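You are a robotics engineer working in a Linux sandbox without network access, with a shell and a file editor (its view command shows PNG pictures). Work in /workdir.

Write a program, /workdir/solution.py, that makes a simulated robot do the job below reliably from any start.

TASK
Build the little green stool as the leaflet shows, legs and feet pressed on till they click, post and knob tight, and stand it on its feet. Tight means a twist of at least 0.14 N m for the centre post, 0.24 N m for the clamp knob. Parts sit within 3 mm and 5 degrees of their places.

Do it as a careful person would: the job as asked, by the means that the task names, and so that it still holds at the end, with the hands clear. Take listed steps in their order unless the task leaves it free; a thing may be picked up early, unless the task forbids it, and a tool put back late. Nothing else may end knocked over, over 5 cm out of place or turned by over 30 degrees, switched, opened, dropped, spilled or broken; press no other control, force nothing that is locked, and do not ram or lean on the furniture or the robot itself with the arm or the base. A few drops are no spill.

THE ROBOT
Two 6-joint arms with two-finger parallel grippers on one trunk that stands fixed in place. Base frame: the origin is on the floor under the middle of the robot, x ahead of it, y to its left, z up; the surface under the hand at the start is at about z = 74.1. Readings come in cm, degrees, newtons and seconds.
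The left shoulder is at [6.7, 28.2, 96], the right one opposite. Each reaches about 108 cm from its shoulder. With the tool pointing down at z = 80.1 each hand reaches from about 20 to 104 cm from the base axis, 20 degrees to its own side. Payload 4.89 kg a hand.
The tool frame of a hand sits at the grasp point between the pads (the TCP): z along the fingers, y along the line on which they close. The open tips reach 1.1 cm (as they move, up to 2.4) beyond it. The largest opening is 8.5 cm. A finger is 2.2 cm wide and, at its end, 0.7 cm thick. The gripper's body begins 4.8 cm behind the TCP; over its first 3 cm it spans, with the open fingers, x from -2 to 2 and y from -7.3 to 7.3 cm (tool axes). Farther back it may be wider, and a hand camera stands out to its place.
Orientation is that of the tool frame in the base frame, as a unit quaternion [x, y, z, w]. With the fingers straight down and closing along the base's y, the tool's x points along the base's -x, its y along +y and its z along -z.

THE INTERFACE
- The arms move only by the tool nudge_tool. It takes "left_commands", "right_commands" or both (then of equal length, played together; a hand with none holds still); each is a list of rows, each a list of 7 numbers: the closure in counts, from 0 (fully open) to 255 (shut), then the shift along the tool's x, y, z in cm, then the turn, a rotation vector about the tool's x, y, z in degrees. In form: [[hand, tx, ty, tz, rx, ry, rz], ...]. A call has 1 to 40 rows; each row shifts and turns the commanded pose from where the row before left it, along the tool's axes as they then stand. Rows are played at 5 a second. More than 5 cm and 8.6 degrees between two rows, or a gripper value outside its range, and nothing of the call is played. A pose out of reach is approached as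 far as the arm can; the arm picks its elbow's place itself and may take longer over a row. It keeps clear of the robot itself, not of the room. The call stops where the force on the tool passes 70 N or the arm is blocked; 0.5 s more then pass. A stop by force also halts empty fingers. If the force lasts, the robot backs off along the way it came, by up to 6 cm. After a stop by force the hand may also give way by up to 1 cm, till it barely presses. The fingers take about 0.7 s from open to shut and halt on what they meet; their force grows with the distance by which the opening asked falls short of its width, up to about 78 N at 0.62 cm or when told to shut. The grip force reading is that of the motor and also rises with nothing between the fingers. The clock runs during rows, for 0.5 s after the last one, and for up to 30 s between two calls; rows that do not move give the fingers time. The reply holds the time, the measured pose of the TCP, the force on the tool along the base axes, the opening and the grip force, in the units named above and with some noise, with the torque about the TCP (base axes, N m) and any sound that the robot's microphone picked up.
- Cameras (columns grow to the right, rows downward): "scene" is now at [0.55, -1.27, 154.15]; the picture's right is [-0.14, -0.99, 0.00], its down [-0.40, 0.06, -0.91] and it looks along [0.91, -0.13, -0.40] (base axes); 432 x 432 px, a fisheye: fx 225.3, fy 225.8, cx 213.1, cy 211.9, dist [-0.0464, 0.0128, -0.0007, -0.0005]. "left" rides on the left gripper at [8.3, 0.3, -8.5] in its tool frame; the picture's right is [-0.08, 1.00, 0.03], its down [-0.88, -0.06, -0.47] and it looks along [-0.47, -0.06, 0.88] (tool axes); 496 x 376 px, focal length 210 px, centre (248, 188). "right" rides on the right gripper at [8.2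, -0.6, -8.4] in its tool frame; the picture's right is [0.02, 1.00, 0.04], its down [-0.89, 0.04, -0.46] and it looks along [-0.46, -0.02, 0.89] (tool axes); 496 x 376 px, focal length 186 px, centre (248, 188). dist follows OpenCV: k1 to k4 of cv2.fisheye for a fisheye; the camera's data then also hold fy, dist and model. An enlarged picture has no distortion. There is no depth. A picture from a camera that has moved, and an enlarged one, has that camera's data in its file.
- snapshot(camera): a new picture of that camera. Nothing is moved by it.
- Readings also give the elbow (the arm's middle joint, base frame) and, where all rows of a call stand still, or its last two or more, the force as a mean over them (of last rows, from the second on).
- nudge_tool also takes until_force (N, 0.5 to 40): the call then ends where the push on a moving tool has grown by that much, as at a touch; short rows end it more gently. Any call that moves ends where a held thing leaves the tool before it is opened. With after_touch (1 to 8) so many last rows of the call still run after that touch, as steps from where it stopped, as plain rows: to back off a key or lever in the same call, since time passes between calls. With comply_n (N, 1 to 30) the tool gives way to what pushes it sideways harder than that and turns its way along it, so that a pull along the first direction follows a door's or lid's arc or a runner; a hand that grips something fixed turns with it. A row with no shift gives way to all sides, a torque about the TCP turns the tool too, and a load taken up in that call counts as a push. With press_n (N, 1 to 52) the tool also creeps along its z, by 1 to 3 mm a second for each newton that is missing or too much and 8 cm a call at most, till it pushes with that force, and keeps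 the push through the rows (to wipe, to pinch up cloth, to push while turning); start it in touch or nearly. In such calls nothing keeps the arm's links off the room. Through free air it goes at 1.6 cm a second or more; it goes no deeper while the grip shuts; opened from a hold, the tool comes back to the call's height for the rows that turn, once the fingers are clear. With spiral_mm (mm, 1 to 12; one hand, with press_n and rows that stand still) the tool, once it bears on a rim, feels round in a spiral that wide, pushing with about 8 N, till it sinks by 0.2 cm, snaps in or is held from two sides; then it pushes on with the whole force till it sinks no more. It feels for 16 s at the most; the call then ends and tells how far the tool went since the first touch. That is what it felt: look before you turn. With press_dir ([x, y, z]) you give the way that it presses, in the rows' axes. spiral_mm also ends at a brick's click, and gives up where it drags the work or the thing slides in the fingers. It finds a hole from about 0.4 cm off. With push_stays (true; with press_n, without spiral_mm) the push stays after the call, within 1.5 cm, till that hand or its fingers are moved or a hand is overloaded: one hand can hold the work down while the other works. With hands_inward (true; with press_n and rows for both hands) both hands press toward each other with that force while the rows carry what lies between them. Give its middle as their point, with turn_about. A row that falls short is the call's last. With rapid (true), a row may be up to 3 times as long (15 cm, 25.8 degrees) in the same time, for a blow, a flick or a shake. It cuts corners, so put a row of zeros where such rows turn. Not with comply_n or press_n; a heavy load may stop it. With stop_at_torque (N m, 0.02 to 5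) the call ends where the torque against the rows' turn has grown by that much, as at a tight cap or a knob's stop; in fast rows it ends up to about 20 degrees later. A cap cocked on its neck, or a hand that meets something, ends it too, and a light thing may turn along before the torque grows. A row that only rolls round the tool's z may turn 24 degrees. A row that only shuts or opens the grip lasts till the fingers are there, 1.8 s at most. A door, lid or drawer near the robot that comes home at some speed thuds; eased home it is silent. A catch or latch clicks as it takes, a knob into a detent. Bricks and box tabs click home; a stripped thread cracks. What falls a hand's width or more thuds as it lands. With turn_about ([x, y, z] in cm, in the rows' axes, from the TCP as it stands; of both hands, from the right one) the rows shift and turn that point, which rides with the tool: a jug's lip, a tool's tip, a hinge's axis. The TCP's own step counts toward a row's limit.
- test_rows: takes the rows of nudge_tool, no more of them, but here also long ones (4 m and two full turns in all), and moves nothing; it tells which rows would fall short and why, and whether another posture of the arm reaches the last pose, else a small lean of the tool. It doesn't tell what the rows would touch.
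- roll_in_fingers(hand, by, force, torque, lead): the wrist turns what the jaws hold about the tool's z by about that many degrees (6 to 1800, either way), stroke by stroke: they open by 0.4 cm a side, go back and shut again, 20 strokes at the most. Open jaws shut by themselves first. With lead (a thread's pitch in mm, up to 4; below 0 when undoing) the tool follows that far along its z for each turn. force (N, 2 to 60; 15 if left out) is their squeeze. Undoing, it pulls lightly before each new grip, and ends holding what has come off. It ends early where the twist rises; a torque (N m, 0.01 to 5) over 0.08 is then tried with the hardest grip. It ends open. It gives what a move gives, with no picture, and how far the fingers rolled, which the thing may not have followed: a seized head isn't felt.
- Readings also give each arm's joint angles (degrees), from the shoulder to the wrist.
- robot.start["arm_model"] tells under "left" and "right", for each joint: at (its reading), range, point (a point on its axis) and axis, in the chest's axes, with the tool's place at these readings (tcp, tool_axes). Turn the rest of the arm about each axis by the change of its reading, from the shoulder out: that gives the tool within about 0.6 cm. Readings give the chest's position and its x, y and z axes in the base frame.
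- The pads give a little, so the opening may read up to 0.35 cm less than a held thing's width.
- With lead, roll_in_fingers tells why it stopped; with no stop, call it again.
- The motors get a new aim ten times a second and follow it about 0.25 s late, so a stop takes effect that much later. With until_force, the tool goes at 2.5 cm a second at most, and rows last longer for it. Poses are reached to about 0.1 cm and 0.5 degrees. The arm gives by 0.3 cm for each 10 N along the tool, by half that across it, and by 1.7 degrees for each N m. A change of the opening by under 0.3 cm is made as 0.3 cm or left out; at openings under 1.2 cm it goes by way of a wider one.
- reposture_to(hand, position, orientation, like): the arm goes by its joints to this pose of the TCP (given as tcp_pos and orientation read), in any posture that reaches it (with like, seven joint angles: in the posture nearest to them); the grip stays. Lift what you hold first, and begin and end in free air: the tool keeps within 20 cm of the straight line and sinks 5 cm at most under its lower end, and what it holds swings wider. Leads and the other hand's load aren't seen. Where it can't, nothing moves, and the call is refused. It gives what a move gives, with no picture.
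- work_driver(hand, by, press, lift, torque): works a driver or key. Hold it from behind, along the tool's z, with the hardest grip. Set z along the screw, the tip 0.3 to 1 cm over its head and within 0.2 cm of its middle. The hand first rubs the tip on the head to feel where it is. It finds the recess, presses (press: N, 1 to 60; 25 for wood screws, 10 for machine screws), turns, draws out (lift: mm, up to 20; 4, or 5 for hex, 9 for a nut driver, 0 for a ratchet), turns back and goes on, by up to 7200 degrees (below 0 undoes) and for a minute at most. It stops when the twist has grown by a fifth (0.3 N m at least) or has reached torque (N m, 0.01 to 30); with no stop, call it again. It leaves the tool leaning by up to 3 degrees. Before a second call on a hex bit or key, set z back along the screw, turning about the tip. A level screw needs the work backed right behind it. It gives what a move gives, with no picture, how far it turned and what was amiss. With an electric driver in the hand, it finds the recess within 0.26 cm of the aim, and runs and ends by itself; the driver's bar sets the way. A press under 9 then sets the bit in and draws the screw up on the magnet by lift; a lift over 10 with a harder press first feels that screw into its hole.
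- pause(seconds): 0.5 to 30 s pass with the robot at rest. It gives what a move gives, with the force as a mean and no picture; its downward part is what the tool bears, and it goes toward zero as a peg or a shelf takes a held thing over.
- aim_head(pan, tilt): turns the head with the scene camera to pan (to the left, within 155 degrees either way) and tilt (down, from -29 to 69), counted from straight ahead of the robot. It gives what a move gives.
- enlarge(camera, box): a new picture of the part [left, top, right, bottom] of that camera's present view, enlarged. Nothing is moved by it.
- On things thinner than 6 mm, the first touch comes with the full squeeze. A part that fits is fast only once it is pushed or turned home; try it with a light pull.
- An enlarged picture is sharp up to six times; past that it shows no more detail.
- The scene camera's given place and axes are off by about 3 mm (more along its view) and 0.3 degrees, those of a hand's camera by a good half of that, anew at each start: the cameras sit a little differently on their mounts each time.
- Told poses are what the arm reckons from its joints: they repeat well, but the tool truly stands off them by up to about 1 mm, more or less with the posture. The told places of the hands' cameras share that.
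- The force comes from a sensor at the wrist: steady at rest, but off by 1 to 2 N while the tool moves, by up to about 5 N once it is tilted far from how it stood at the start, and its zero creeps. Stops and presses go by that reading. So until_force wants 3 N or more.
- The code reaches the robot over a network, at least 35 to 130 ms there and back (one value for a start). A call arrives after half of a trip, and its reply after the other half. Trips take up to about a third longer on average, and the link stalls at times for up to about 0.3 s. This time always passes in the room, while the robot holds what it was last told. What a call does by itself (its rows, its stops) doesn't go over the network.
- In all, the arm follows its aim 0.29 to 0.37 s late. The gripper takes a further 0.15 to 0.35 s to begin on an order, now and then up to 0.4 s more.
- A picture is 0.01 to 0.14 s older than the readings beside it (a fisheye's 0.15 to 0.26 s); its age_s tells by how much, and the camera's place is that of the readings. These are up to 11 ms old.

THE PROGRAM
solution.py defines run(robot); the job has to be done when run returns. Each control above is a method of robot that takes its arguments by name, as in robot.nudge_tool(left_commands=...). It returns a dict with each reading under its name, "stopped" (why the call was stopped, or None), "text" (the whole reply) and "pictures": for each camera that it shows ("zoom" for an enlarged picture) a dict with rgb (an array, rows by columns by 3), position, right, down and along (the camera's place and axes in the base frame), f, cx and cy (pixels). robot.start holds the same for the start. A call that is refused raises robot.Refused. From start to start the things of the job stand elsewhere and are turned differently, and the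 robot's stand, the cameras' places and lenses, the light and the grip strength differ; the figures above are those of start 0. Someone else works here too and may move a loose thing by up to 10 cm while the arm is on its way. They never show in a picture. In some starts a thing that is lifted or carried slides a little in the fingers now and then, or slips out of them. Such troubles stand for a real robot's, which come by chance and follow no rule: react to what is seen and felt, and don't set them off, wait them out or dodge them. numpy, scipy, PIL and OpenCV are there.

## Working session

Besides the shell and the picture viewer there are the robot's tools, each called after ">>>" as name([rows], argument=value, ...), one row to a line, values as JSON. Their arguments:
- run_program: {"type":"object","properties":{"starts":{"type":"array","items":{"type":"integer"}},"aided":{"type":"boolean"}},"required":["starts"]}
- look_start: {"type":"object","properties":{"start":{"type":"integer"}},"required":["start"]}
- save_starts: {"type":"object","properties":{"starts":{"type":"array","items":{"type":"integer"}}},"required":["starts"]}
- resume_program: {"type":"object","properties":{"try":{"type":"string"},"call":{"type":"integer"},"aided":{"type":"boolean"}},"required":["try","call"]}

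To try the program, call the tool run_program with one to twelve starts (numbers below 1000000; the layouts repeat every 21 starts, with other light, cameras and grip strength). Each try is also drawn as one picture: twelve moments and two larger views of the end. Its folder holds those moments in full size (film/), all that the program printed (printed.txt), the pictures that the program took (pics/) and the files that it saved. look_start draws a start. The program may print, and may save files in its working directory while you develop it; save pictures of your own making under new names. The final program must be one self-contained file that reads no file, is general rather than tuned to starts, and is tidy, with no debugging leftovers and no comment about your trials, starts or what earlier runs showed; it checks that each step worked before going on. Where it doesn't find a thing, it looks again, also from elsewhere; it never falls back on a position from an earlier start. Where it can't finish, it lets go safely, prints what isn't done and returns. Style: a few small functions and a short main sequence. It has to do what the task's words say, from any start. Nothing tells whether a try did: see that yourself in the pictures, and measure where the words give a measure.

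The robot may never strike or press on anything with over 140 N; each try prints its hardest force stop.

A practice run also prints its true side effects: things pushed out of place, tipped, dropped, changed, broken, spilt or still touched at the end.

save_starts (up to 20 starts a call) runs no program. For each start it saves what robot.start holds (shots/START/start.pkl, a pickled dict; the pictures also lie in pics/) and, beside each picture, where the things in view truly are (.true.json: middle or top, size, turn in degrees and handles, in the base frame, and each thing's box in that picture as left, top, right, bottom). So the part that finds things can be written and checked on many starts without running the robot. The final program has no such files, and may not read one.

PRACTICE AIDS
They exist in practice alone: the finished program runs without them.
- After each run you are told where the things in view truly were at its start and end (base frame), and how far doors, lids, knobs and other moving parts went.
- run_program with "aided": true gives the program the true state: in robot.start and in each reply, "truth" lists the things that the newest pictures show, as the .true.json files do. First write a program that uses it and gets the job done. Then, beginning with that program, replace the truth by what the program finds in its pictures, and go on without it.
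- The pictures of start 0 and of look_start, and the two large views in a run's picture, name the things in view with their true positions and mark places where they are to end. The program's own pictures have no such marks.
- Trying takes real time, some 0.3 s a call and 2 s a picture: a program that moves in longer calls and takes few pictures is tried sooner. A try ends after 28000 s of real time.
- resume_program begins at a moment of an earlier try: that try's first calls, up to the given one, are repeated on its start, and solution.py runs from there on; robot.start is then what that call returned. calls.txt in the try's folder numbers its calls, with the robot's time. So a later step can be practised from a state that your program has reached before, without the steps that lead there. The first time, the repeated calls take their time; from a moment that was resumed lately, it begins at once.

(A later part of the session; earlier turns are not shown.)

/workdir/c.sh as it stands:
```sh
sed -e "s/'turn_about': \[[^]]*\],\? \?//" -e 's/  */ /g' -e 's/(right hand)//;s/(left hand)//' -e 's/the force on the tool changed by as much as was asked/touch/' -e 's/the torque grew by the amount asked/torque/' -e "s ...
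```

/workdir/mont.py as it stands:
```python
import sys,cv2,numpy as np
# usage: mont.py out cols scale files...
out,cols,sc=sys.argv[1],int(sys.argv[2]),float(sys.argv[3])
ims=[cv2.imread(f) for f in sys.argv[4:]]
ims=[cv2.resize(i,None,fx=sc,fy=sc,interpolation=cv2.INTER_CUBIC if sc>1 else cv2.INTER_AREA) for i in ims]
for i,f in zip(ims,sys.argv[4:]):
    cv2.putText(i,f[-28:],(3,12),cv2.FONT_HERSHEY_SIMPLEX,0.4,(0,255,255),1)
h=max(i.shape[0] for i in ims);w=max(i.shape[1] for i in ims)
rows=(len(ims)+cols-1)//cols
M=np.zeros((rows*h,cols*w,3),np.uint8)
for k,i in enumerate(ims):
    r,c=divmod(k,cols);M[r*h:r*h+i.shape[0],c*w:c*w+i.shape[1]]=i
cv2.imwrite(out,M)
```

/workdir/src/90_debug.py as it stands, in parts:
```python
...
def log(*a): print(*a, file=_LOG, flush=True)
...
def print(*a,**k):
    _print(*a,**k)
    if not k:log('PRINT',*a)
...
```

```bash
cd /workdir && echo "--- 28"; sed -n 312,500p runs/020_start28/log.txt | sh c.sh 160 | grep -v "^ foot\|^ knob\|^ brace\|free_hands" | head -120; sed -n 565,580p runs/020_start28/log.txt | sh c.sh 200
```

```text
--- 28
SEEN leg [65.45 10.11 75.93] ax[-0.98 -0.11 -0.19] q0.87 ERR[-0.15 0.01 0.03] tilt101/101 q2 0.90
GRASP left leg [62.53 9.78 76.39] [ 0.19 0.02 -0.98] w4.8 held [-9.8 0. 1.01]
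 #225 t412 L2 [61.11, 9.63, 83.79] F[0.1, 0.1, 0.7] Mz-0.01 op4.88/0 q7=26
 #226 t413 L3 [61.78, 9.8, 79.96] F[0.1, 0.0, 0.4] Mz-0.02 op4.88/0 q7=26
 #227 t416 {until_force: 5} L10 [62.52, 9.73, 76.44] F[-0.2, 0.5, 0.3] Mz-0.02 op4.88/0 q7=26
 #228 t418 L1 [62.51, 9.67, 76.57] F[-0.2, -0.2, 2.6] Mz-0.02 op2.26/92 q7=26
 #229 t419 L5 [62.51, 9.69, 80.45] F[-0.4, 0.7, -0.5] Mz-0.04 op2.26/92 q7=26
LOAD leg [65.37 10.06 79.77] ax[-0.98 -0.11 -0.16] q0.96 ERR[-0.23 -0.04 -0.03] tilt99/101 held [-9.74 0.02 1.34] [ 1. 0. -0.02]
== hand_over real 555
 #232 t424 L18 [88.96, 5.99, 98.86] F[0.1, -1.4, 0.8] Mz0.0 op2.22/92 q7=95
 #233 t428 R15 [88.98, -2.7, 105.89] F[-1.7, -0.7, 0.2] Mz-0.18 op4.84/0 q7=10
LOAD leg [88.9 7.15 96.13] ax[ 0.01 -0.71 0.7 ] q0.72 ERR[-0.1 -0.15 0.13] tilt45/45 held [-9.76 0.03 1.28] [ 1. 0. -0.01]
 #237 t429 R3 [88.89, -0.07, 103.38] F[-1.5, -1.0, 0.8] Mz-0.14 op4.84/0 q7=11
 #238 t432 {until_force: 8} R11 [88.93, 3.81, 99.51] F[-1.6, -1.3, -0.1] Mz-0.15 op4.84/0 q7=15
 #239 t438 R1 [88.9, 3.97, 99.76] F[-3.3, 3.9, 5.3] Mz0.02 op3.31/92 q7=14
PRINT Mishap: the leg slipped out of the right hand.
 #241 t442 L1 [88.91, 5.62, 98.37] F[0.7, -1.2, 0.4] Mz-0.06 op5.89/0 q7=95
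 #242 t444 L5 [89.0, 10.16, 103.19] F[0.1, -1.1, 1.0] Mz-0.01 op5.89/0 q7=91
 #243 t446 R1 [88.92, 3.82, 99.5] F[-1.6, -0.8, -0.5] Mz-0.17 op1.79/0 q7=15
 #244 t447 R5 [88.93, -0.43, 103.76] F[-1.8, -0.3, -0.1] Mz-0.19 op1.79/0 q7=11
 #245 t451 L16 [47.87, 32.85, 119.98] F[-0.2, 0.3, -0.2] Mz-0.02 op5.89/0 q7=-6 R16 [47.84, -32.88, 119.87] F[-0.1, 0.9, -0.2] Mz-0.01 op1.79/0 q7=-6
 #248 t455 L12 [69.98, 22.31, 111.92] F[0.0, 0.1, 0.0] Mz-0.02 op8.5/0 q7=-75 R12 [70.02, -45.65, 112.0] F[0.2, 1.0, 0.1] Mz0.0 op8.5/0 q7=-97
SURVEY table 74.02 scale 0.972 
 seat [ 77.47 -15.26 75.75] ax[0. 0. 1.] q0.73 ERR[-0.03 0.14 -0.05] tilt0/0 yaw0.6 
 leg [100.37 11.93 75.76] ax[ 0.09 0.99 -0.06] q0.91 ERR[-0.23 -0.07 0.26] tilt93/90 
== mount leg real 607
== pick leg real 607
GRASP left leg [100.35 17.23 77.23] [ 0.27 -0.08 -0.96] w4.8 held [12.18 0. 1.85]
 #251 t461 R12 [47.97, -32.98, 119.9] F[-0.2, 0.4, 0.0] Mz0.0 op8.5/0 q7=-6
 #252 t465 L17 [90.78, 18.92, 89.02] F[-0.1, 0.0, 0.6] Mz-0.01 op6.51/0 q7=91
 #254 t467 L5 [98.26, 17.82, 84.39] F[-0.7, 0.1, 0.2] Mz0.03 op6.51/0 q7=91
SEEN leg [100.52 11.93 75.41] ax[ 0.05 1. -0.01] q0.82 ERR[-0.08 -0.07 -0.09] tilt91/90 q2 0.89
GRASP left leg [99.74 17.17 76.99] [ 0.27 -0.02 -0.96] w4.8 held [12.18 0. 1.85]
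 #256 t468 L2 [97.77, 17.32, 84.29] F[-0.5, 0.5, -0.3] Mz-0.03 op4.84/0 q7=94
 #257 t470 L3 [98.71, 17.2, 80.44] F[-0.4, 0.1, 0.2] Mz0.01 op4.84/0 q7=94
 #258 t473 {until_force: 5} L10 [99.68, 17.21, 76.99] F[-0.2, 0.2, 0.2] Mz-0.02 op4.84/0 q7=94
 #259 t474 L1 [99.68, 17.21, 77.0] F[-0.7, 0.3, 0.9] Mz-0.04 op2.26/92 q7=94
 #260 t476 L5 [99.65, 17.23, 80.99] F[-0.2, -0.1, -0.6] Mz0.0 op2.26/91 q7=94
LOAD leg [99.78 11.97 79.46] ax[ 0.07 1. -0.02] q0.90 ERR[-0.02 -0.03 -0.04] tilt91/90 held [12.26 0.1 1.49] [-1. -0.01 0.02]
== hand_over real 628
 #263 t481 L20 [88.98, 7.65, 90.66] F[-0.1, -1.7, 0.5] Mz0.03 op2.26/92 q7=-86
 #264 t485 R16 [88.87, 0.29, 95.7] F[-1.4, -1.2, -0.1] Mz-0.14 op4.84/0 q7=11
LOAD leg [89.03 10.19 85.8 ] ax[ 0. -0.7 0.71] q0.84 ERR[ 0.03 -0.01 -0. ] tilt45/45 held [12.25 0.11 1.57] [-1. -0.01 0. ]
 #268 t487 R3 [88.99, 2.78, 93.37] F[-1.6, -0.9, 0.3] Mz-0.15 op4.84/0 q7=13
 #269 t489 {until_force: 8} R11 [89.08, 4.62, 91.59] F[-1.5, -0.2, 0.6] Mz-0.11 op4.84/0 q7=15 stopped in row 8 : touch (hand on the other arm)
PRINT Mishap: the hands did not meet as planned.
 #270 t490 R1 [89.06, 4.49, 91.66] F[-1.6, -0.9, -0.4] Mz-0.14 op6.63/0 q7=15
 #271 t492 R5 [89.01, 0.27, 95.87] F[-1.1, -0.3, -0.6] Mz-0.11 op6.63/0 q7=12
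 #272 t497 L19 [47.98, 32.89, 120.03] F[0.0, -0.5, 0.0] Mz0.0 op2.26/92 q7=-6 R19 [48.26, -33.11, 120.08] F[-0.5, 0.4, 0.0] Mz-0.01 op6.63/0 q7=-6
 #275 t501 L14 [75.46, 10.18, 112.04] F[-0.2, 0.7, -0.5] Mz-0.04 op2.26/92 q7=-67 R14 [84.01, -29.09, 111.96] F[0.3, 0.8, -0.2] Mz0.0 op8.5/0 q7=-83
SURVEY table 74.02 scale 0.972 
 seat [ 77.53 -15.38 75.75] ax[0. 0. 1.] q0.76 ERR[ 0.03 0.02 -0.05] tilt0/0 yaw0.7 
== mount leg real 669
LOAD leg [ 75.51 15.67 112.68] ax[-0.01 -0.91 -0.42] q0.92 ERR[ 0.01 0.07 -0.02] tilt115/115 held [12.27 0.09 1.59] [-1. -0.01 0.01]
== hand_over real 673
 #280 t507 R14 [48.0, -32.99, 120.01] F[-0.2, 0.3, 0.1] Mz0.0 op8.5/0 q7=-6
 #281 t511 L16 [89.0, 7.63, 101.01] F[0.1, -1.5, 0.5] Mz0.01 op2.26/92 q7=-86
 #282 t514 R15 [88.96, 0.11, 106.24] F[-1.9, -1.2, 0.1] Mz-0.2 op4.84/0 q7=11
LOAD leg [88.98 10.19 96.12] ax[ 0. -0.71 0.71] q0.83 ERR[-0.02 -0.01 -0.08] tilt45/45 held [12.29 0.04 1.59] [-1. -0. 0.]
 #286 t516 R3 [88.97, 2.65, 103.69] F[-2.3, -1.4, 0.1] Mz-0.22 op4.84/0 q7=13
 #287 t518 {until_force: 8} R12 [89.1, 4.49, 101.84] F[-1.7, -0.8, 0.1] Mz-0.13 op4.84/0 q7=15 stopped in row 9 : touch (hand on the other arm)
PRINT Mishap: the hands did not meet as planned.
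 #288 t520 R1 [89.06, 4.43, 102.09] F[-1.3, -0.5, 0.3] Mz-0.13 op6.63/0 q7=15
 #289 t522 R5 [89.0, 0.21, 106.12] F[-1.5, -0.3, -0.6] Mz-0.16 op6.63/0 q7=11
 #290 t526 L17 [48.0, 32.95, 120.03] F[-0.2, -0.2, -0.3] Mz-0.01 op2.26/92 q7=-6 R17 [48.03, -33.07, 119.91] F[-1.1, 1.0, 0.4] Mz0.0 op6.63/0 q7=-6
 #293 t530 L14 [79.6, 12.99, 108.09] F[-0.7, 0.5, -0.3] Mz-0.07 op2.26/92 q7=-70 R14 [81.89, -35.67, 107.83] F[0.7, 1.2, 0.2] Mz-0.01 op8.5/0 q7=-87
SURVEY table 74.02 scale 0.972 
 seat [ 77.49 -15.32 75.75] ax[0. 0. 1.] q0.75 ERR[-0.01 0.08 -0.05] tilt0/0 yaw0.8 
== mount leg real 715
LOAD leg [ 79.65 18.47 108.71] ax[-0.01 -0.91 -0.42] q0.87 ERR[ 0.05 0.07 -0.09] tilt115/114 held [12.27 0.04 1.54] [-1. -0. 0.02]
== hand_over real 718
 #298 t536 R14 [47.99, -33.17, 119.95] F[-0.7, 1.1, 0.1] Mz0.0 op8.5/0 q7=-6
 #299 t540 L15 [88.99, 6.65, 100.93] F[0.2, -1.4, 0.5] Mz-0.02 op2.26/91 q7=-85
 #300 t544 R15 [89.09, -0.93, 106.18] F[-1.7, -0.6, 0.0] Mz-0.17 op4.84/0 q7=10
LOAD leg [89.03 9.26 96.03] ax[ 0.01 -0.7 0.71] q0.80 ERR[ 0.03 0.06 -0.07] tilt45/45 held [12.29 0.05 1.57] [-1. -0. 0.]
 #304 t545 R3 [89.08, 1.71, 103.6] F[-1.4, -0.3, 0.4] Mz-0.12 op4.84/0 q7=12
 #305 t548 {until_force: 8} R12 [89.08, 3.65, 101.72] F[-2.1, -1.1, 0.2] Mz-0.11 op4.84/0 q7=14 stopped in row 9 : touch (hand on the other arm)
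PRINT Mishap: the hands did not meet as planned.
 #306 t549 R1 [89.06, 3.6, 101.56] F[0.3, -0.7, -6.6] Mz-0.21 op6.59/0 q7=14
 #307 t551 R4 [89.05, -0.67, 106.05] F[-1.3, -0.2, 0.0] Mz-0.13 op6.63/0 q7=10
== set_down real 739
 #308 t554 R15 [47.98, -32.93, 120.0] F[0.5, 0.9, 0.0] Mz0.0 op6.63/0 q7=-6
 #309 t560 L25 [83.25, 1.93, 79.51] F[-0.4, -0.1, 0.0] Mz-0.01 op2.26/92 q7=28
 #310 t564 {until_force: 4} L17 [83.29, 1.91, 77.08] F[-0.5, -0.8, 1.0] Mz0.01 op2.26/92 q7=29 stopped in row 16 : touch
 #311 t566 L1 [83.28, 1.91, 77.08] F[-0.8, -0.7, 0.4] Mz0.0 op4.06/0 q7=29
 #312 t567 L4 [83.27, 1.9, 82.07] F[-0.4, -0.1, -0.2] Mz-0.02 op4.06/0 q7=29
 #313 t572 L18 [47.94, 33.24, 119.71] F[-0.6, -0.1, -0.5] Mz0.0 op4.06/0 q7=-7
 #316 t575 L12 [70.01, 22.33, 112.04] F[-0.1, -0.1, -0.1] Mz-0.04 op8.5/0 q7=-75 R12 [70.0, -45.69, 111.97] F[0.4, 0.3, 0.4] Mz0.01 op8.5/0 q7=-97
SURVEY table 74.02 scale 0.972 
 seat [ 77.49 -15.27 75.75] ax[0. 0. 1.] q0.74 ERR[-0.01 0.13 -0.05] tilt0/0 yaw0.6 
 leg [78.2 1.1 75.28] ax[0.98 0.18 0. ] q0.92 ERR[ 0.1 -0.1 -0.22] tilt90/90 
== mount leg real 771
== pick leg real 771
GRASP right leg [75.35 1.14 76.29] [ 0. 0. -1.] w4.8 held [4.2 0. 1.01]
 #319 t582 L11 [48.05, 33.06, 120.08] F[-0.8, -0.2, 0.0] Mz-0.01 op8.5/0 q7=-6
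 #320 t585 R15 [76.37, -4.75, 92.82] F[-0.4, -0.2, 0.7] Mz0.01 op6.51/0 q7=8
 #322 t588 R8 [75.41, 1.09, 83.82] F[-0.1, -0.1, 0.2] Mz0.01 op6.51/0 q7=12
SEEN leg [78.03 1.18 75.51] ax[ 0.98 0.18 -0.01] q0.88 ERR[-0.07 -0.02 0.01] tilt90/90 q2 0.90
GRASP right leg [75.28 0.68 76.54] [-0.01 -0. -1. ] w4.8 held [4.2 0. 1.01]
 #324 t589 R2 [75.29, 0.68, 84.05] F[-0.7, 0.7, 0.3] Mz0.01 op4.84/0 q7=12
 #325 t591 R3 [75.31, 0.67, 80.26] F[-0.6, 0.1, 0.8] Mz0.01 op4.84/0 q7=12
 #326 t593 {until_force: 5} R10 [75.31, 0.69, 76.53] F[-0.9, 0.8, 1.1] Mz0.01 op4.84/0 q7=12
 #327 t596 R1 [75.31, 0.69, 76.58] F[-1.0, 0.7, 0.7] Mz0.01 op2.92/91 q7=12
 #328 t597 R5 [75.29, 0.67, 80.57] F[-0.8, 0.5, 0.2] Mz0.0 op2.92/92 q7=12
LOAD leg [77.87 1.18 79.61] ax[ 0.98 0.18 -0.01] q0.95 ERR[-0.23 -0.02 0.11] tilt91/90 held [4.36 0.05 0.95] [-1. -0. 0.01]
== hand_over real 796
 #331 t603 R18 [90.24, 3.1, 94.78] F[-2.1, -0.6, -0.6] Mz-0.2 op2.92/92 q7=-94
 #332 t606 L13 [88.03, 15.24, 105.5] F[-0.6, -1.5, 0.2] Mz0.06 op4.84/0 q7=-3
LOAD leg [89.39 5.63 95.85] ax[-0.31 0.66 0.68] q0.71 ERR[-0.01 -0.17 -0.05] tilt47/47 held [4.32 0.05 1.09] [-1. -0. -0.]
 #336 t608 L3 [88.05, 12.61, 103.01] F[-0.2, -1.1, 0.4] Mz0.04 op4.84/0 q7=-1
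 #337 t611 {until_force: 8} L11 [87.97, 8.74, 99.09] F[0.4, -1.4, 0.9] Mz-0.01 op4.84/0 q7=3
 #338 t612 L1 [87.98, 8.77, 99.07] F[0.2, -1.0, 0.6] Mz0.02 op2.26/92 q7=3
 #339 t614 R1 [90.25, 3.08, 94.79] F[-1.1, -1.1, 0.0] Mz-0.1 op4.76/0 q7=-94
 #340 t615 R4 [90.25, -1.19, 99.01] F[-1.0, -0.5, 0.1] Mz-0.09 op4.76/1 q7=-98
SEAT seat [ 77.33 -15.46 75.73] ax[0. 0. 1.] q0.64 ERR[-0.07 -0.06 -0.07] tilt0/0 yaw-0.2
 #389 t694 L2 [77.15, -15.08, 92.37] F[0.0, 0.0, -0.5] Mz0.02 op3.31/87 q7=-57
 #390 t696 L2 [77.15, -15.07, 92.33] F[0.1, 0.0, -0.9] Mz0.0 op3.31/88 q7=-57
HOME [ 77.15 -15.06 85.4 ]
 #391 t702 {until_force: 5} L29 [77.06, -15.15, 85.54] F[-0.2, -0.2, 0.7] Mz0.0 op3.31/88 q7=-57 stopped in row 29 : touch
 #392 t704 L4 [77.06, -15.15, 85.56] F[-0.1, -0.5, 0.5] Mz-0.02 op3.31/88 q7=-57
 #393 t705 L1 [77.05, -15.16, 85.5] F[-0.3, -0.6, 1.1] Mz0.01 op5.11/0 q7=-57
 #394 t708 L11 [77.27, -15.38, 88.03] F[-0.4, 0.3, -0.1] Mz-0.02 op5.11/0 q7=-2
 #395 t711 {until_force: 15} L11 [77.3, -15.37, 85.51] F[0.3, -0.6, 11.8] Mz-0.09 op5.15/2 q7=-0
 #396 t713 L4 [77.3, -15.37, 85.51] F[0.4, -1.0, 2.8] Mz-0.04 op5.11/1 q7=-0
 #397 t714 L4 [77.18, -15.34, 86.78] F[-0.3, 0.2, -0.5] Mz-0.02 op5.11/0 q7=-0 left hand out of reach, approached as far as the arm can: row 2 (row 2: joint 3 at its end (1 is at the shoulder); short 
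PRINT Mishap: the left hand did not get to its place.
== free_hands real 946
 #398 t715 L1 [77.17, -15.34, 86.78] F[-0.3, 0.2, -0.5] Mz-0.02 op6.9/0 q7=-0
 #399 t717 L5 [74.6, -13.8, 92.72] F[-0.2, -0.1, 0.0] Mz-0.02 op6.9/0 q7=-0
```

```bash
cd /workdir && echo "--- 40"; grep -n "^SEAT\|^ *seat\|== \(mount\|set_down\|pick seat\)\|PRINT\|GRASP .* seat" runs/020_start40/log.txt | sh c.sh 120 | head -42; sed -n 84,99p runs/020_start40/log.txt | sh c.sh 160;  sed -n 160,181p runs/020_start40/log.txt | sh c.sh 160; sed -n 478,495p runs/020_start40/log.txt | sh c.sh 160
```

```text
--- 40
30: seat [87.75 -5.26 75.67] ax[0. 0. 1.] q0.77 ERR[-0.05 0.04 -0.23] tilt0/0 yaw-0.3 
53: seat [87.73 -5.24 75.92] ax[0. 0. 1.] q0.73 ERR[-0.07 0.06 0.02] tilt0/0 yaw-0.2 
65:== mount post real 80
66:GRASP right seat [ 79.02 -11.46 78.84] [ 0. 0. -1.] w5.8 held [-7.57 7.57 4.8 ]
67:== pick seat real 80
68:GRASP right seat [ 79.02 -11.46 78.84] [ 0. 0. -1.] w5.8 held [-7.57 7.57 4.8 ]
75:GRASP right seat [ 79.07 -11.47 78.81] [ 0. 0. -1.] w5.8 held [-7.57 7.57 4.8 ]
81:== set_down real 103
99:PRINT Mishap: the fingers met something beside the post.
110: seat [79.69 -6.81 75.92] ax[-0. -0. 1.] q0.74 ERR[-0.01 -0.01 0.02] tilt0/0 yaw-0.6 
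122:== mount post real 147
123:GRASP right seat [ 70.64 -12.51 78.84] [ 0. 0. -1.] w5.8 held [-10.7 0. 4.8]
164:SEAT seat [79.62 -6.8 75.9 ] ax[-0. -0. 1.] q0.70 ERR[-0.08 -0. 0. ] tilt0/0 yaw-0.2
180:PRINT Mishap: the post slipped out of the right hand.
191: seat [82.55 -8.13 75.87] ax[0. 0. 1.] q0.76 ERR[-0.05 0.07 -0.03] tilt0/0 yaw-0.6 
203:== mount post real 285
204:GRASP right seat [ 73.49 -13.83 78.8 ] [ 0. 0. -1.] w5.8 held [-10.7 0. 4.8]
245:SEAT seat [82.48 -8.13 75.87] ax[0. 0. 1.] q0.71 ERR[-0.12 0.07 -0.03] tilt0/0 yaw-0.2
301:== mount leg real 523
302:GRASP right seat [ 73.46 -13.89 78.79] [ 0. 0. -1.] w5.8 held [ 7.57 -7.57 4.8 ]
303:== pick seat real 523
304:GRASP right seat [ 73.46 -13.89 78.79] [ 0. 0. -1.] w5.8 held [ 7.57 -7.57 4.8 ]
310:GRASP right seat [ 73.16 -13.07 78.77] [ 0. 0. -1.] w5.8 held [-10.7 0. 4.8]
316:== set_down real 542
345:SEAT seat [79.49 -7.01 75.91] ax[-0. -0. 1.] q0.66 ERR[-0.01 -0.01 0.01] tilt0/0 yaw0.5
346:PRINT Mishap: there is no way to fit the leg.
355: seat [79.52 -6.99 75.91] ax[-0. -0. 1.] q0.73 ERR[0.02 0.01 0.01] tilt0/0 yaw-0.1 
365:== mount leg real 601
377:SEAT seat [79.48 -6.99 75.9 ] ax[-0. -0. 1.] q0.68 ERR[-0.02 0.01 0. ] tilt0/0 yaw0.4
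386:== mount leg real 640
410:SEAT seat [79.54 -6.91 75.9 ] ax[-0. -0. 1.] q0.56 ERR[ 0.14 -0.01 -0. ] tilt0/0 yaw-0.1
419:== mount leg real 693
459:SEAT seat [79.57 -6.79 75.9 ] ax[-0. -0. 1.] q0.63 ERR[-0.03 -0.09 -0. ] tilt0/0 yaw-0.3
468:== mount leg real 758
494:PRINT Mishap: there is no way to hand the leg over.
503: seat [79.63 -6.94 75.9 ] ax[-0. -0. 1.] q0.68 ERR[ 0.03 0.06 -0. ] tilt0/0 yaw-1.4 
510:== mount leg real 812
514:== set_down real 816
559:SEAT seat [79.58 -6.96 75.89] ax[-0. -0. 1.] q0.57 ERR[-0.02 0.04 -0.01] tilt0/0 yaw-0.5
567:== mount brace real 894
591:SEAT seat [79.11 -7.07 75.88] ax[-0. -0. 1.] q0.55 ERR[-0.19 0.13 -0.02] tilt0/0 yaw-0.5
602:== mount knob real 953
 #51 t90 R1 [70.36, -12.53, 79.02] F[0.5, 0.1, 0.6] Mz0.01 op5.81/0 q7=14
 #52 t92 R4 [70.36, -12.53, 84.04] F[0.6, 0.1, -0.3] Mz-0.01 op5.81/0 q7=14
== pick post real 115
GRASP left post [73.91 24.99 77.58] [-0.01 0.01 -1. ] w4.3 held [2.16 0. 1.23]
 #53 t95 R13 [47.95, -33.18, 119.87] F[0.7, 0.6, -0.1] Mz0.0 op5.81/0 q7=-6
 #54 t98 L12 [69.27, 21.08, 92.76] F[0.1, 0.0, -0.1] Mz0.02 op6.51/0 q7=-45
 #56 t100 L7 [73.96, 24.96, 85.04] F[0.3, -0.3, 0.2] Mz0.02 op6.51/0 q7=-49
SEEN post [74.75 23.78 76.01] ax[ 0.61 -0.8 -0.02] q0.84 ERR[-0.05 0.1 -0.11] tilt91/90 q2 0.83
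GRASP left post [73.89 24.91 77.26] [-0.01 0.01 -1. ] w4.3 held [2.16 0. 1.23]
 #58 t101 L2 [73.93, 24.78, 84.78] F[-0.2, -0.1, 0.1] Mz0.01 op4.33/0 q7=-49
 #59 t103 L3 [73.96, 24.88, 80.92] F[-0.1, -0.1, 0.2] Mz0.02 op4.33/0 q7=-49
 #60 t104 {until_force: 5} L10 [74.0, 24.88, 79.66] F[0.1, -0.1, 0.9] Mz0.02 op4.33/0 q7=-49 stopped in row 6 : touch
 #61 t106 {until_force: 12} L8 [74.02, 24.92, 79.67] F[0.5, -1.0, 3.6] Mz-0.01 op4.33/0 q7=-50 stopped in row 4 : touch
PRINT Mishap: the fingers met something beside the post.
LOAD post [79.48 -6.74 81.95] ax[-0.06 0.01 1. ] q0.73 ERR[ 0.13 -0.03 -0.07] tilt3/4 held [ 0.28 -0. 6.11] [ 0.06 -0. -1. ]
SEAT seat [79.62 -6.8 75.9 ] ax[-0. -0. 1.] q0.70 ERR[-0.08 -0. 0. ] tilt0/0 yaw-0.2
 #100 t166 R2 [78.93, -6.69, 83.97] F[0.7, -0.2, -0.3] Mz0.02 op2.65/40 q7=-156
 #101 t166 R2 [78.93, -6.69, 83.98] F[0.6, 0.0, -0.3] Mz0.02 op2.65/39 q7=-156
HOME [78.96 -6.73 82.06]
 #102 t168 {until_force: 5} R9 [78.97, -6.67, 83.5] F[0.4, -0.2, 0.8] Mz0.02 op2.65/40 q7=-156 stopped in row 5 : touch
 #103 t182 {press_n: 12, spiral_mm: 6} R8 [79.01, -7.11, 82.32] F[-0.1, 0.1, 0.8] Mz0.01 op2.65/40 q7=-157 the right tool went since the first touch: [0.08, -0.
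 #104 t191 {press_n: 10, stop_at_torque: 0.11200000000000002} R39 [79.43, -7.72, 81.98] F[1.7, -2.2, 9.0] Mz0.02 op2.65/39 q7=154
 #105 t193 R4 [79.21, -7.61, 81.98] F[0.3, -0.1, -0.1] Mz0.01 op2.65/40 q7=154
 #106 t194 R4 [79.22, -7.61, 83.13] F[0.1, 0.1, -0.8] Mz0.0 op2.65/40 q7=154
 #109 t196 R4 [79.23, -7.6, 82.04] F[-0.2, 0.3, -0.1] Mz0.01 op2.65/40 q7=154
FAST False seat [79.77 -6.87 75.75] ax[0. 0.03 1. ] q0.28
 #110 t197 R4 [79.23, -7.6, 82.04] F[-0.1, 0.4, 0.1] Mz0.01 op2.65/40 q7=154
 #111 t198 R2 [79.17, -7.61, 83.48] F[0.7, -0.3, -0.9] Mz0.0 op2.65/40 q7=154
== line_up real 267
PRINT Mishap: the post slipped out of the right hand.
== free_hands real 269
GRASP left leg [104.96 24.67 76.75] [ 0.59 0.37 -0.71] w7.8 held [5.34 0. 6.74]
 #319 t552 L2 [100.44, 21.86, 82.1] F[-3.5, 0.8, -0.5] Mz-0.29 op7.84/0 q7=-147
 #320 t553 L3 [102.86, 23.31, 79.42] F[-3.3, 0.9, -0.5] Mz-0.3 op7.84/0 q7=-148
 #321 t556 {until_force: 5} L10 [104.93, 24.7, 76.65] F[-3.1, 1.0, -0.4] Mz-0.28 op7.84/0 q7=-149
 #322 t557 L1 [104.93, 24.7, 76.69] F[-3.2, 1.0, -0.7] Mz-0.3 op3.16/40 q7=-149
 #323 t559 L5 [104.91, 24.69, 80.7] F[-3.5, 1.1, -1.3] Mz-0.32 op3.16/40 q7=-149
LOAD leg [106.43 25.69 78.93] ax[-0.8 -0.54 -0.26] q0.75 ERR[-0.27 -0.11 -0.67] tilt105/90 held [ 6.53 -0.26 6.16] [-0.87 0.03 -0.49]
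== hand_over real 781
 #326 t564 L21 [79.93, 19.03, 100.35] F[1.9, -3.2, 2.2] Mz-0.11 op3.16/40 q7=-95
 #327 t568 R15 [80.12, 10.59, 110.05] F[-1.5, -1.1, 0.5] Mz-0.11 op4.76/0 q7=24
LOAD leg [79.97 18.32 97.77] ax[ 0.02 -0.28 0.96] q0.63 ERR[ 0.07 -0.18 -0.23] tilt16/16 held [ 6.1 -0.4 7.64] [-0.73 0.06 -0.68]
PRINT Mishap: there is no way to hand the leg over.
== free_hands real 796
```

```bash
cd /workdir && echo "--- 14"; sed -n 182,215p runs/020_start14/log.txt | sh c.sh 160 | grep -v "^ foot\|^ knob\|^ brace"; sed -n 370,382p runs/020_start14/log.txt | sh c.sh 160| grep "leg"; echo "--- 39"; sed -n 530,544p runs/020_start39/log.txt | sh c.sh 160; echo "--- 5"; sed -n 570,594p runs/020_start5/log.txt | sh c.sh 160
```

```text
--- 14
SEEN leg [83.02 51.46 82.14] ax[ 0. -0.01 1. ] q0.68 ERR[0.02 0.06 0.04] tilt0/0 q2 0.75
GRASP left leg [83.03 51.43 86.88] [-0. 0.01 -1. ] w4.8 held [-0. 0. 11.75]
 #132 t254 L2 [83.03, 51.38, 94.4] F[-0.6, 0.3, 0.2] Mz-0.01 op4.85/0 q7=-17
 #133 t255 L3 [83.04, 51.4, 92.46] F[-0.5, 0.0, 0.9] Mz0.04 op4.85/0 q7=-17
 #134 t259 {until_force: 5} L14 [83.01, 51.41, 86.83] F[-0.2, -0.1, 0.6] Mz0.04 op4.85/0 q7=-17
 #135 t260 L1 [83.01, 51.41, 86.85] F[-0.2, 0.1, 0.5] Mz0.05 op2.28/31 q7=-17
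 #136 t262 L5 [82.97, 51.4, 90.79] F[-0.5, 0.2, 0.0] Mz0.01 op2.28/31 q7=-17
LOAD leg [83.1 51.41 85.92] ax[ 0.02 -0.01 1. ] q0.87 ERR[ 0.1 0.01 -0.18] tilt1/0 held [-0.09 0. 11.8 ] [-0. -0. -1.]
== line_up real 341
PRINT Mishap: the leg slipped out of the left hand.
== free_hands real 345
 #140 t266 L1 [79.91, 31.75, 98.77] F[-0.3, 0.0, 0.6] Mz0.02 op1.8/0 q7=38
 #141 t268 L5 [79.92, 31.74, 104.78] F[-0.4, 0.4, 0.4] Mz-0.02 op1.8/0 q7=38
 #142 t271 L11 [47.98, 32.92, 120.01] F[-0.4, -0.3, 0.2] Mz0.02 op1.8/0 q7=-6
 #145 t274 L11 [70.03, 43.34, 112.05] F[0.5, 1.2, 1.6] Mz0.05 op8.52/0 q7=-95 R11 [70.0, -24.7, 111.94] F[0.5, 1.7, -0.2] Mz-0.01 op8.52/0 q7=-77
SURVEY table 74.45 scale 0.974 
 seat [72.08 7.96 76.21] ax[ 0. -0. 1.] q0.77 ERR[-0.02 -0.04 0.01] tilt0/0 yaw0.2 
 leg [98.29 42. 75.81] ax[-0.69 -0.72 0.01] q0.90 ERR[ 0.39 0. -0.09] tilt89/90 
 leg [91.98 54.21 75.92] ax[-0.46 0.89 0. ] q0.84 ERR[0.28 0.01 0.02] tilt90/90 
 leg [75.19 28.1 76.24] ax[-0.38 0.92 0.05] q0.86 ERR[0.19 0. 0.04] tilt87/87 
 leg [81.89 40.86 82.05] ax[ 0.05 -0.02 -1. ] q0.54 ERR[ 0.19 -0.04 -2.35] tilt177/0 
PRINT Mishap: there is no way to take a leg.
--- 39
== pick foot real 1201
GRASP right foot [ 66.87 -47.55 78.41] [-0.04 -0.03 -1. ] w5.2 held [-0. 0. 2.64]
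 #399 t794 L19 [47.86, 33.07, 119.81] F[-0.9, -0.5, 0.9] Mz-0.03 op5.16/0 q7=-6
 #400 t797 R10 [67.34, -41.11, 92.18] F[1.5, -0.4, -0.5] Mz0.0 op6.52/0 q7=-11
 #402 t799 R5 [67.11, -47.4, 85.94] F[1.3, -1.6, -0.3] Mz-0.01 op6.52/0 q7=-17
SEEN foot [ 66.67 -47.78 76.52] ax[ 0.01 -0.01 1. ] q0.99 ERR[-0.03 0.02 -0.08] tilt1/0 q2 0.99
GRASP right foot [ 66.68 -47.79 78.04] [-0.01 0.01 -1. ] w5.2 held [0. 0. 2.64]
 #404 t801 R2 [66.81, -47.8, 85.58] F[1.8, -0.8, 0.1] Mz0.0 op5.12/0 q7=-18
 #405 t802 R3 [66.72, -47.81, 81.7] F[1.2, -0.1, -0.7] Mz0.01 op5.12/0 q7=-18
 #406 t805 {until_force: 5} R10 [66.68, -47.82, 78.01] F[1.1, -0.8, -0.6] Mz-0.01 op5.12/0 q7=-18
 #407 t808 R1 [66.7, -47.81, 78.0] F[1.1, -0.5, -0.5] Mz0.0 op2.84/0 q7=-18 stopped in row 1 : the held thing left the tool
PRINT Mishap: the right hand missed the foot.
== free_hands real 1220
--- 5
 #421 t805 R5 [71.35, -40.41, 84.63] F[0.6, 0.8, 0.1] Mz0.01 op6.49/0 q7=-131
SEEN foot [ 71.54 -40.44 75.83] ax[ 0. -0.01 1. ] q0.99 ERR[ 0.04 -0.04 0.23] tilt1/0 q2 0.99
GRASP right foot [ 71.54 -40.45 77.33] [-0. 0.01 -1. ] w5.2 held [-0. 0. 2.6]
 #423 t807 R2 [71.57, -40.53, 84.77] F[0.1, 0.0, -0.1] Mz-0.01 op5.21/0 q7=-131
 #424 t808 R3 [71.57, -40.53, 81.04] F[0.3, 0.1, 0.4] Mz0.01 op5.21/0 q7=-130
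 #425 t811 {until_force: 5} R10 [71.58, -40.51, 77.42] F[0.5, 0.6, 0.2] Mz0.02 op5.21/0 q7=-131
 #426 t813 R1 [71.56, -40.46, 77.35] F[0.7, 1.1, 0.8] Mz0.04 op3.09/11 q7=-131 stopped in row 1 : the held thing left the tool
PRINT Mishap: the foot slipped out of the right hand.
== free_hands real 1242
 #428 t816 R1 [71.56, -40.45, 81.39] F[0.3, 0.7, 0.2] Mz0.0 op4.6/0 q7=-131
 #429 t817 R4 [71.56, -40.44, 87.38] F[0.1, 0.4, 0.5] Mz0.01 op4.6/0 q7=-131
 #430 t821 R16 [48.02, -32.95, 120.03] F[0.5, 0.6, 0.0] Mz0.02 op4.6/0 q7=-6
 #433 t825 L13 [80.72, 20.12, 112.04] F[-0.6, 0.7, -0.4] Mz0.02 op8.53/0 q7=-75 R13 [79.84, -18.03, 111.9] F[-0.1, 0.5, 1.5] Mz-0.02 op8.53/0 q7=-74
SURVEY table 73.84 scale 0.990 
 seat [73.52 -1.85 75.57] ax[0. 0. 1.] q0.81 ERR[0.02 0.05 0.07] tilt0/0 yaw-0.0 
 foot [ 70.05 -20.53 75.86] ax[ 0.08 -0.06 1. ] q0.89 ERR[0.05 0.07 0.26] tilt6/0 
 foot [ 71.41 -40.23 75.81] ax[ 0.05 -0.04 1. ] q0.80 ERR[0.01 0.17 0.21] tilt3/0 
 foot [ 73.06 -33.25 75.84] ax[ 0.08 -0.01 1. ] q0.85 ERR[-0.04 0.15 0.24] tilt5/0 
 foot [74.03 18.08 75.94] ax[0.06 0.07 1. ] q0.90 ERR[0.03 0.08 0.34] tilt6/0
```

```bash
cd /workdir && sed -n 825,880p runs/020_start40/log.txt | sh c.sh 160; python mont.py /tmp/m.png 1 1 runs/020_start40/$(ls runs/020_start40 | grep survey | sed -n 2p)
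```

```text
SEAT seat [78.82 -7.16 75.85] ax[-0. -0. 1.] q0.61 ERR[-0.08 0.04 -0.05] tilt0/0 yaw-0.2
 #581 t1008 R2 [75.87, 3.0, 92.81] F[0.6, -0.1, -0.3] Mz0.02 op3.39/17 q7=-76
 #582 t1008 R2 [75.87, 3.0, 92.81] F[0.6, -0.1, 0.0] Mz0.03 op3.39/18 q7=-76
HOME [75.85 3.05 90.6 ]
 #583 t1012 {until_force: 5} R11 [75.88, 3.08, 90.65] F[0.7, -0.4, 1.4] Mz0.02 op3.39/17 q7=-76 stopped in row 11 : touch
 #584 t1013 R4 [75.88, 3.09, 90.66] F[1.0, -0.4, 0.8] Mz0.02 op3.39/17 q7=-76
 #585 t1014 R1 [75.83, 3.06, 90.68] F[0.8, 0.0, 0.1] Mz0.01 op5.19/0 q7=-76
== push_top real 1642
 #586 t1016 R3 [75.91, 2.84, 93.88] F[0.8, 0.3, -0.8] Mz0.0 op5.19/0 q7=-77
 #587 t1017 R1 [75.91, 2.85, 93.89] F[0.6, 0.3, -0.6] Mz0.02 op0.0/32 q7=-77
 #588 t1019 {until_force: 5.0} R7 [75.92, 2.85, 92.57] F[0.7, 0.2, 1.1] Mz0.01 op0.0/30 q7=-77 stopped in row 7 : touch
 #589 t1022 {press_n: 52} R8 [75.93, 2.88, 92.39] F[-7.1, -4.1, 51.5] Mz0.09 op0.0/30 q7=-77 heard: snap
 #590 t1023 R4 [76.02, 2.91, 92.47] F[1.6, 0.2, 7.0] Mz0.01 op0.0/30 q7=-77
 #591 t1024 R2 [75.86, 2.8, 93.55] F[0.8, 0.3, -0.7] Mz0.0 op0.0/32 q7=-77
 #592 t1026 R4 [75.86, 2.8, 93.55] F[0.9, 0.4, -0.8] Mz0.01 op0.0/32 q7=-77
 #593 t1027 R4 [75.85, 2.77, 97.52] F[0.6, 0.5, -0.5] Mz0.0 op0.0/32 q7=-77
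== mount foot real 1667
== pick foot real 1667
GRASP right foot [ 73.23 -24.84 77.59] [ 0.14 0. -0.99] w5.2 held [0.21 0. 2.79]
 #594 t1030 R13 [71.19, -30.89, 93.83] F[0.4, 0.6, -0.6] Mz0.01 op6.47/0 q7=-2
 #596 t1033 R8 [72.19, -24.9, 84.98] F[0.4, 0.3, -0.1] Mz0.03 op6.47/0 q7=3
SEEN foot [ 73.33 -24.9 75.98] ax[0. 0. 1.] q0.98 ERR[0.03 0. 0.08] tilt0/0 q2 0.99
GRASP right foot [ 73.11 -24.9 77.64] [ 0.15 -0. -0.99] w5.2 held [0.21 0. 2.79]
 #598 t1034 R2 [71.93, -24.92, 85.06] F[0.3, 0.2, -0.7] Mz0.01 op5.19/0 q7=3
 #599 t1036 R3 [72.57, -24.79, 81.28] F[0.3, 0.4, 0.0] Mz0.02 op5.19/0 q7=4
 #600 t1038 {until_force: 5} R10 [73.14, -25.0, 77.7] F[0.3, 0.4, 0.0] Mz0.02 op5.19/0 q7=3
 #601 t1040 R1 [73.11, -24.9, 77.72] F[0.2, 0.4, 0.5] Mz0.02 op3.12/6 q7=3
 #602 t1042 R5 [73.11, -24.9, 81.66] F[0.6, 0.3, -0.6] Mz0.01 op3.12/7 q7=3
LOAD foot [ 73.58 -24.96 79.6 ] ax[-0.16 0. 0.99] q0.92 ERR[ 0.28 -0.06 -0.3 ] tilt9/0 held [-0.16 -0.06 3.23] [ 0.01 0. -1. ]
== set_down real 1683
 #605 t1046 R20 [69.76, 9.01, 79.77] F[0.8, 0.4, 0.2] Mz0.02 op3.12/8 q7=29
 #606 t1050 {until_force: 4} R17 [69.85, 8.98, 76.85] F[0.9, 0.3, 0.2] Mz0.03 op3.08/7 q7=29 stopped in row 17 : touch
 #607 t1052 R1 [69.84, 8.99, 76.85] F[1.0, -0.2, 0.1] Mz0.03 op4.88/0 q7=29
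 #608 t1053 R4 [69.92, 8.99, 81.95] F[0.4, 0.1, -0.3] Mz0.0 op4.88/0 q7=29
== pick foot real 1703
GRASP right foot [69.76 8.96 76.41] [ 0.16 -0.02 -0.99] w5.2 held [0.21 0. 2.79]
 #609 t1055 R7 [66.56, 3.37, 93.71] F[0.7, 0.5, -0.5] Mz0.02 op6.55/0 q7=38
 #611 t1058 R9 [68.62, 9.23, 83.83] F[0.9, 0.3, 0.2] Mz0.02 op6.55/0 q7=41
SEEN foot [69.72 8.95 75.18] ax[ 0.01 -0. 1. ] q0.98 ERR[ 0.02 -0.05 0.08] tilt1/0 q2 0.99
GRASP right foot [69.52 8.98 76.84] [ 0.14 -0.02 -0.99] w5.2 held [0.21 0. 2.79]
 #613 t1060 R2 [68.42, 9.14, 84.27] F[1.1, 0.5, -0.3] Mz0.0 op5.15/0 q7=41
 #614 t1061 R3 [68.99, 9.06, 80.51] F[0.7, 0.5, 0.0] Mz0.02 op5.15/0 q7=40
 #615 t1064 {until_force: 5} R10 [69.51, 9.03, 76.8] F[0.8, 0.2, 0.3] Mz0.02 op5.15/0 q7=41
 #616 t1065 R1 [69.51, 9.03, 76.82] F[0.6, 0.3, 0.9] Mz0.01 op3.08/7 q7=41
 #617 t1067 R5 [69.54, 9.02, 80.83] F[0.6, 0.2, -0.3] Mz0.0 op3.08/7 q7=41
LOAD foot [69.97 8.91 78.81] ax[-0.17 0.03 0.98] q0.91 ERR[ 0.27 -0.09 -0.29] tilt10/0 held [-0.18 -0.04 3.2 ] [ 0.03 0. -1. ]
```

View /tmp/m.png

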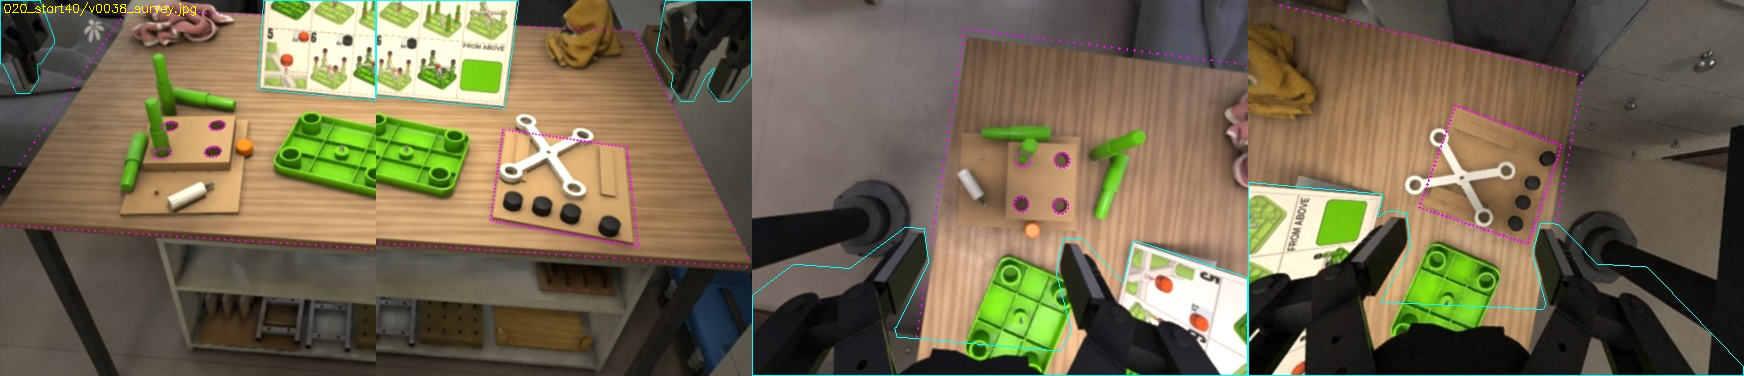

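```bash
cd /workdir && cat > st.py <<'E'
import re,sys,glob,numpy as np,collections
np.set_printoptions(precision=2,suppress=True,linewidth=200)
fs=sorted(f for p in sys.argv[1:] for f in glob.glob(f'runs/{p}*/log.txt'))
E=collections.defaultdict(list);O=collections.defaultdict(list)
for f in fs:
    step=None;scale=1;kind=None;L=open(f).read().split('\n')
    for i,l in enumerate(L):
        if l.startswith('=='):step=l.split()[1]
        m=re.match(r'SURVEY.*scale (\S+)',l)
        if m:scale=float(m[1])
        m=re.match(r'(LOAD|SEEN|SEAT) (\w+) .*ax\[(.*?)\] q(\S+) ERR\[(.*?)\] tilt(\d+)/(\d+)',l)
        if m:E[m[1],m[2],step].append([*map(float,m[5].split()),int(m[6])-int(m[7]),float(m[4])])
        m=re.match(r'GRASP \w+ (\w+)',l)
        if m:kind=m[1]
        m=re.search(r'^  #\d+ t\d+  [LR]1 .*op(\S+)/(\d+)',l)
        if m and int(m[2])>4 and float(m[1])>1:O[kind,step].append(round(float(m[1])/scale,2))
for k in sorted(E):
    a=np.array(E[k]);print(k,len(a),'mean',a.mean(0),'sd',a.std(0),'max',np.abs(a).max(0)[:4],'minq',a[:,4].min())
for k in sorted(O):print(k,sorted(collections.Counter(O[k]).items()))
E
python st.py 020
```

```text
('LOAD', 'brace', 'line_up') 6 mean [0.07 0.01 0.1  0.5  0.64] sd [0.04 0.09 0.1  0.5  0.07] max [0.12 0.16 0.31 1.  ] minq 0.5
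('LOAD', 'brace', 'pick') 7 mean [ 0.03 -0.03  0.03  0.86  0.66] sd [0.04 0.09 0.15 0.64 0.08] max [0.08 0.21 0.25 2.  ] minq 0.55
('LOAD', 'foot', 'line_up') 23 mean [ 0.01 -0.02 -0.12  3.65  0.87] sd [0.06 0.08 0.09 6.36 0.08] max [ 0.17  0.18  0.3  15.  ] minq 0.59
('LOAD', 'foot', 'mount') 5 mean [ 0.03  0.09 -0.34 -8.4   0.91] sd [0.03 0.04 0.02 1.36 0.02] max [ 0.07  0.14  0.37 10.  ] minq 0.88
('LOAD', 'foot', 'pick') 53 mean [ 0.18 -0.01 -0.25  9.4   0.92] sd [0.11 0.05 0.08 1.25 0.06] max [ 0.33  0.12  0.39 12.  ] minq 0.67
('LOAD', 'knob', 'line_up') 6 mean [ 0.08 -0.    0.01  1.5   0.9 ] sd [0.05 0.07 0.12 0.96 0.03] max [0.14 0.1  0.25 3.  ] minq 0.84
('LOAD', 'knob', 'pick') 7 mean [-0.05 -0.03 -0.03  2.14  0.89] sd [0.06 0.09 0.15 1.96 0.04] max [0.16 0.19 0.32 6.  ] minq 0.83
('LOAD', 'leg', 'hand_over') 51 mean [-0.07 -0.01 -0.02  0.04  0.79] sd [0.14 0.12 0.13 0.44 0.08] max [0.52 0.47 0.33 1.  ] minq 0.61
('LOAD', 'leg', 'line_up') 30 mean [ 0.04  0.02 -0.08  0.23  0.9 ] sd [0.13 0.16 0.21 0.8  0.07] max [0.28 0.28 0.7  3.  ] minq 0.7
('LOAD', 'leg', 'mount') 5 mean [ 0.05  0.   -0.27  0.6   0.82] sd [0.04 0.21 0.27 1.02 0.1 ] max [0.11 0.36 0.77 2.  ] minq 0.63
('LOAD', 'leg', 'pick') 33 mean [-0.01 -0.02 -0.02  0.79  0.84] sd [0.23 0.12 0.26 2.71 0.11] max [ 0.74  0.29  0.8  15.  ] minq 0.45
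('LOAD', 'post', 'hand_over') 20 mean [-0.04  0.05 -0.05  1.05  0.42] sd [0.2  0.37 0.43 1.86 0.13] max [0.54 1.07 1.21 5.  ] minq 0.13
('LOAD', 'post', 'line_up') 12 mean [ 0.13  0.05 -0.16  0.33  0.64] sd [0.13 0.06 0.14 1.84 0.1 ] max [0.35 0.15 0.51 6.  ] minq 0.38
('LOAD', 'post', 'mount') 1 mean [ 0.19  0.2  -0.25 -2.    0.56] sd [0. 0. 0. 0. 0.] max [0.19 0.2  0.25 2.  ] minq 0.56
('LOAD', 'post', 'pick') 10 mean [0.03 0.04 0.15 4.5  0.8 ] sd [0.2  0.26 0.23 3.41 0.06] max [ 0.5   0.38  0.74 14.  ] minq 0.65
('SEAT', 'seat', 'line_up') 77 mean [-0.01  0.01 -0.03 -0.03  0.69] sd [0.06 0.06 0.09 0.23 0.08] max [0.21 0.16 0.28 2.  ] minq 0.54
('SEAT', 'seat', 'quarter_turn') 10 mean [-0.06 -0.13  0.    0.4   0.59] sd [0.33 0.32 0.12 0.49 0.11] max [0.58 0.61 0.18 1.  ] minq 0.43
('SEEN', 'brace', 'pick') 7 mean [ 0.05 -0.04 -0.    0.43  0.83] sd [0.04 0.07 0.05 0.49 0.04] max [0.09 0.19 0.07 1.  ] minq 0.74
('SEEN', 'foot', 'pick') 62 mean [-0.02 -0.01  0.09  0.74  0.97] sd [0.05 0.04 0.09 0.69 0.02] max [0.14 0.11 0.33 2.  ] minq 0.91
('SEEN', 'knob', 'pick') 7 mean [-0.05 -0.    0.    1.86  0.91] sd [0.05 0.06 0.09 1.12 0.06] max [0.1  0.13 0.14 4.  ] minq 0.75
('SEEN', 'leg', 'pick') 43 mean [ 0.   -0.02 -0.03  4.67  0.81] sd [ 0.1   0.09  0.37 25.83  0.1 ] max [  0.23   0.2    2.3  172.  ] minq 0.29
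('SEEN', 'post', 'pick') 13 mean [-0.03  0.09 -0.06  2.69  0.74] sd [0.09 0.1  0.12 2.78 0.08] max [0.15 0.21 0.27 8.  ] minq 0.55
('SEEN', 'seat', 'pick') 10 mean [ 0.06  0.01 -0.02 -0.2   0.84] sd [0.08 0.05 0.11 0.6  0.06] max [0.22 0.07 0.28 2.  ] minq 0.69
('brace', 'pick') [(3.41, 1), (3.82, 1), (3.83, 1), (3.84, 1), (3.85, 1), (3.88, 1), (4.05, 1)]
('foot', 'pick') [(2.82, 2), (2.92, 2), (2.93, 3), (2.95, 1), (2.96, 3), (2.97, 2), (2.99, 9), (3.01, 4), (3.02, 1), (3.03, 21), (3.07, 10), (3.12, 2), (3.23, 1)]
('foot', 'quarter_turn') [(2.98, 1), (2.99, 2), (3.0, 3), (3.02, 2), (3.04, 1), (3.07, 1)]
('knob', 'pick') [(3.26, 1), (3.31, 1), (3.33, 1), (3.41, 3), (3.43, 1)]
('knob', 'tighten') [(3.26, 3), (3.29, 5), (3.31, 7), (3.33, 1), (3.34, 2), (3.35, 3), (3.36, 3), (3.37, 5), (3.39, 2), (3.41, 7), (3.43, 3)]
('leg', 'hand_over') [(2.29, 1), (2.3, 3), (2.31, 2), (2.32, 3), (2.33, 5), (2.34, 4), (2.35, 1), (2.36, 1), (2.38, 1), (2.39, 1), (2.59, 1), (3.41, 1)]
('leg', 'pick') [(2.3, 1), (2.33, 3), (2.34, 1), (2.35, 2), (2.36, 1), (2.37, 1), (2.39, 1), (2.96, 1), (2.97, 1), (2.98, 1), (2.99, 2), (3.0, 3), (3.01, 1), (3.02, 3), (3.03, 4), (3.04, 2), (3.05, 3), (3.07, 1), (3.12, 1), (3.63, 1), (3.76, 1)]
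('post', 'hand_over') [(2.54, 1), (2.56, 1), (2.57, 2), (2.59, 2), (2.61, 2), (2.7, 1)]
('post', 'pick') [(2.52, 1), (2.53, 2), (2.54, 1), (2.56, 1), (2.57, 1), (2.58, 1), (2.59, 1), (2.61, 1), (2.93, 1)]
('post', 'tighten') [(2.52, 2), (2.53, 5), (2.54, 3), (2.55, 4), (2.57, 6), (2.58, 4), (2.61, 3)]
('seat', 'pick') [(4.01, 1), (4.03, 2), (4.04, 1), (4.05, 4), (4.06, 2)]
```

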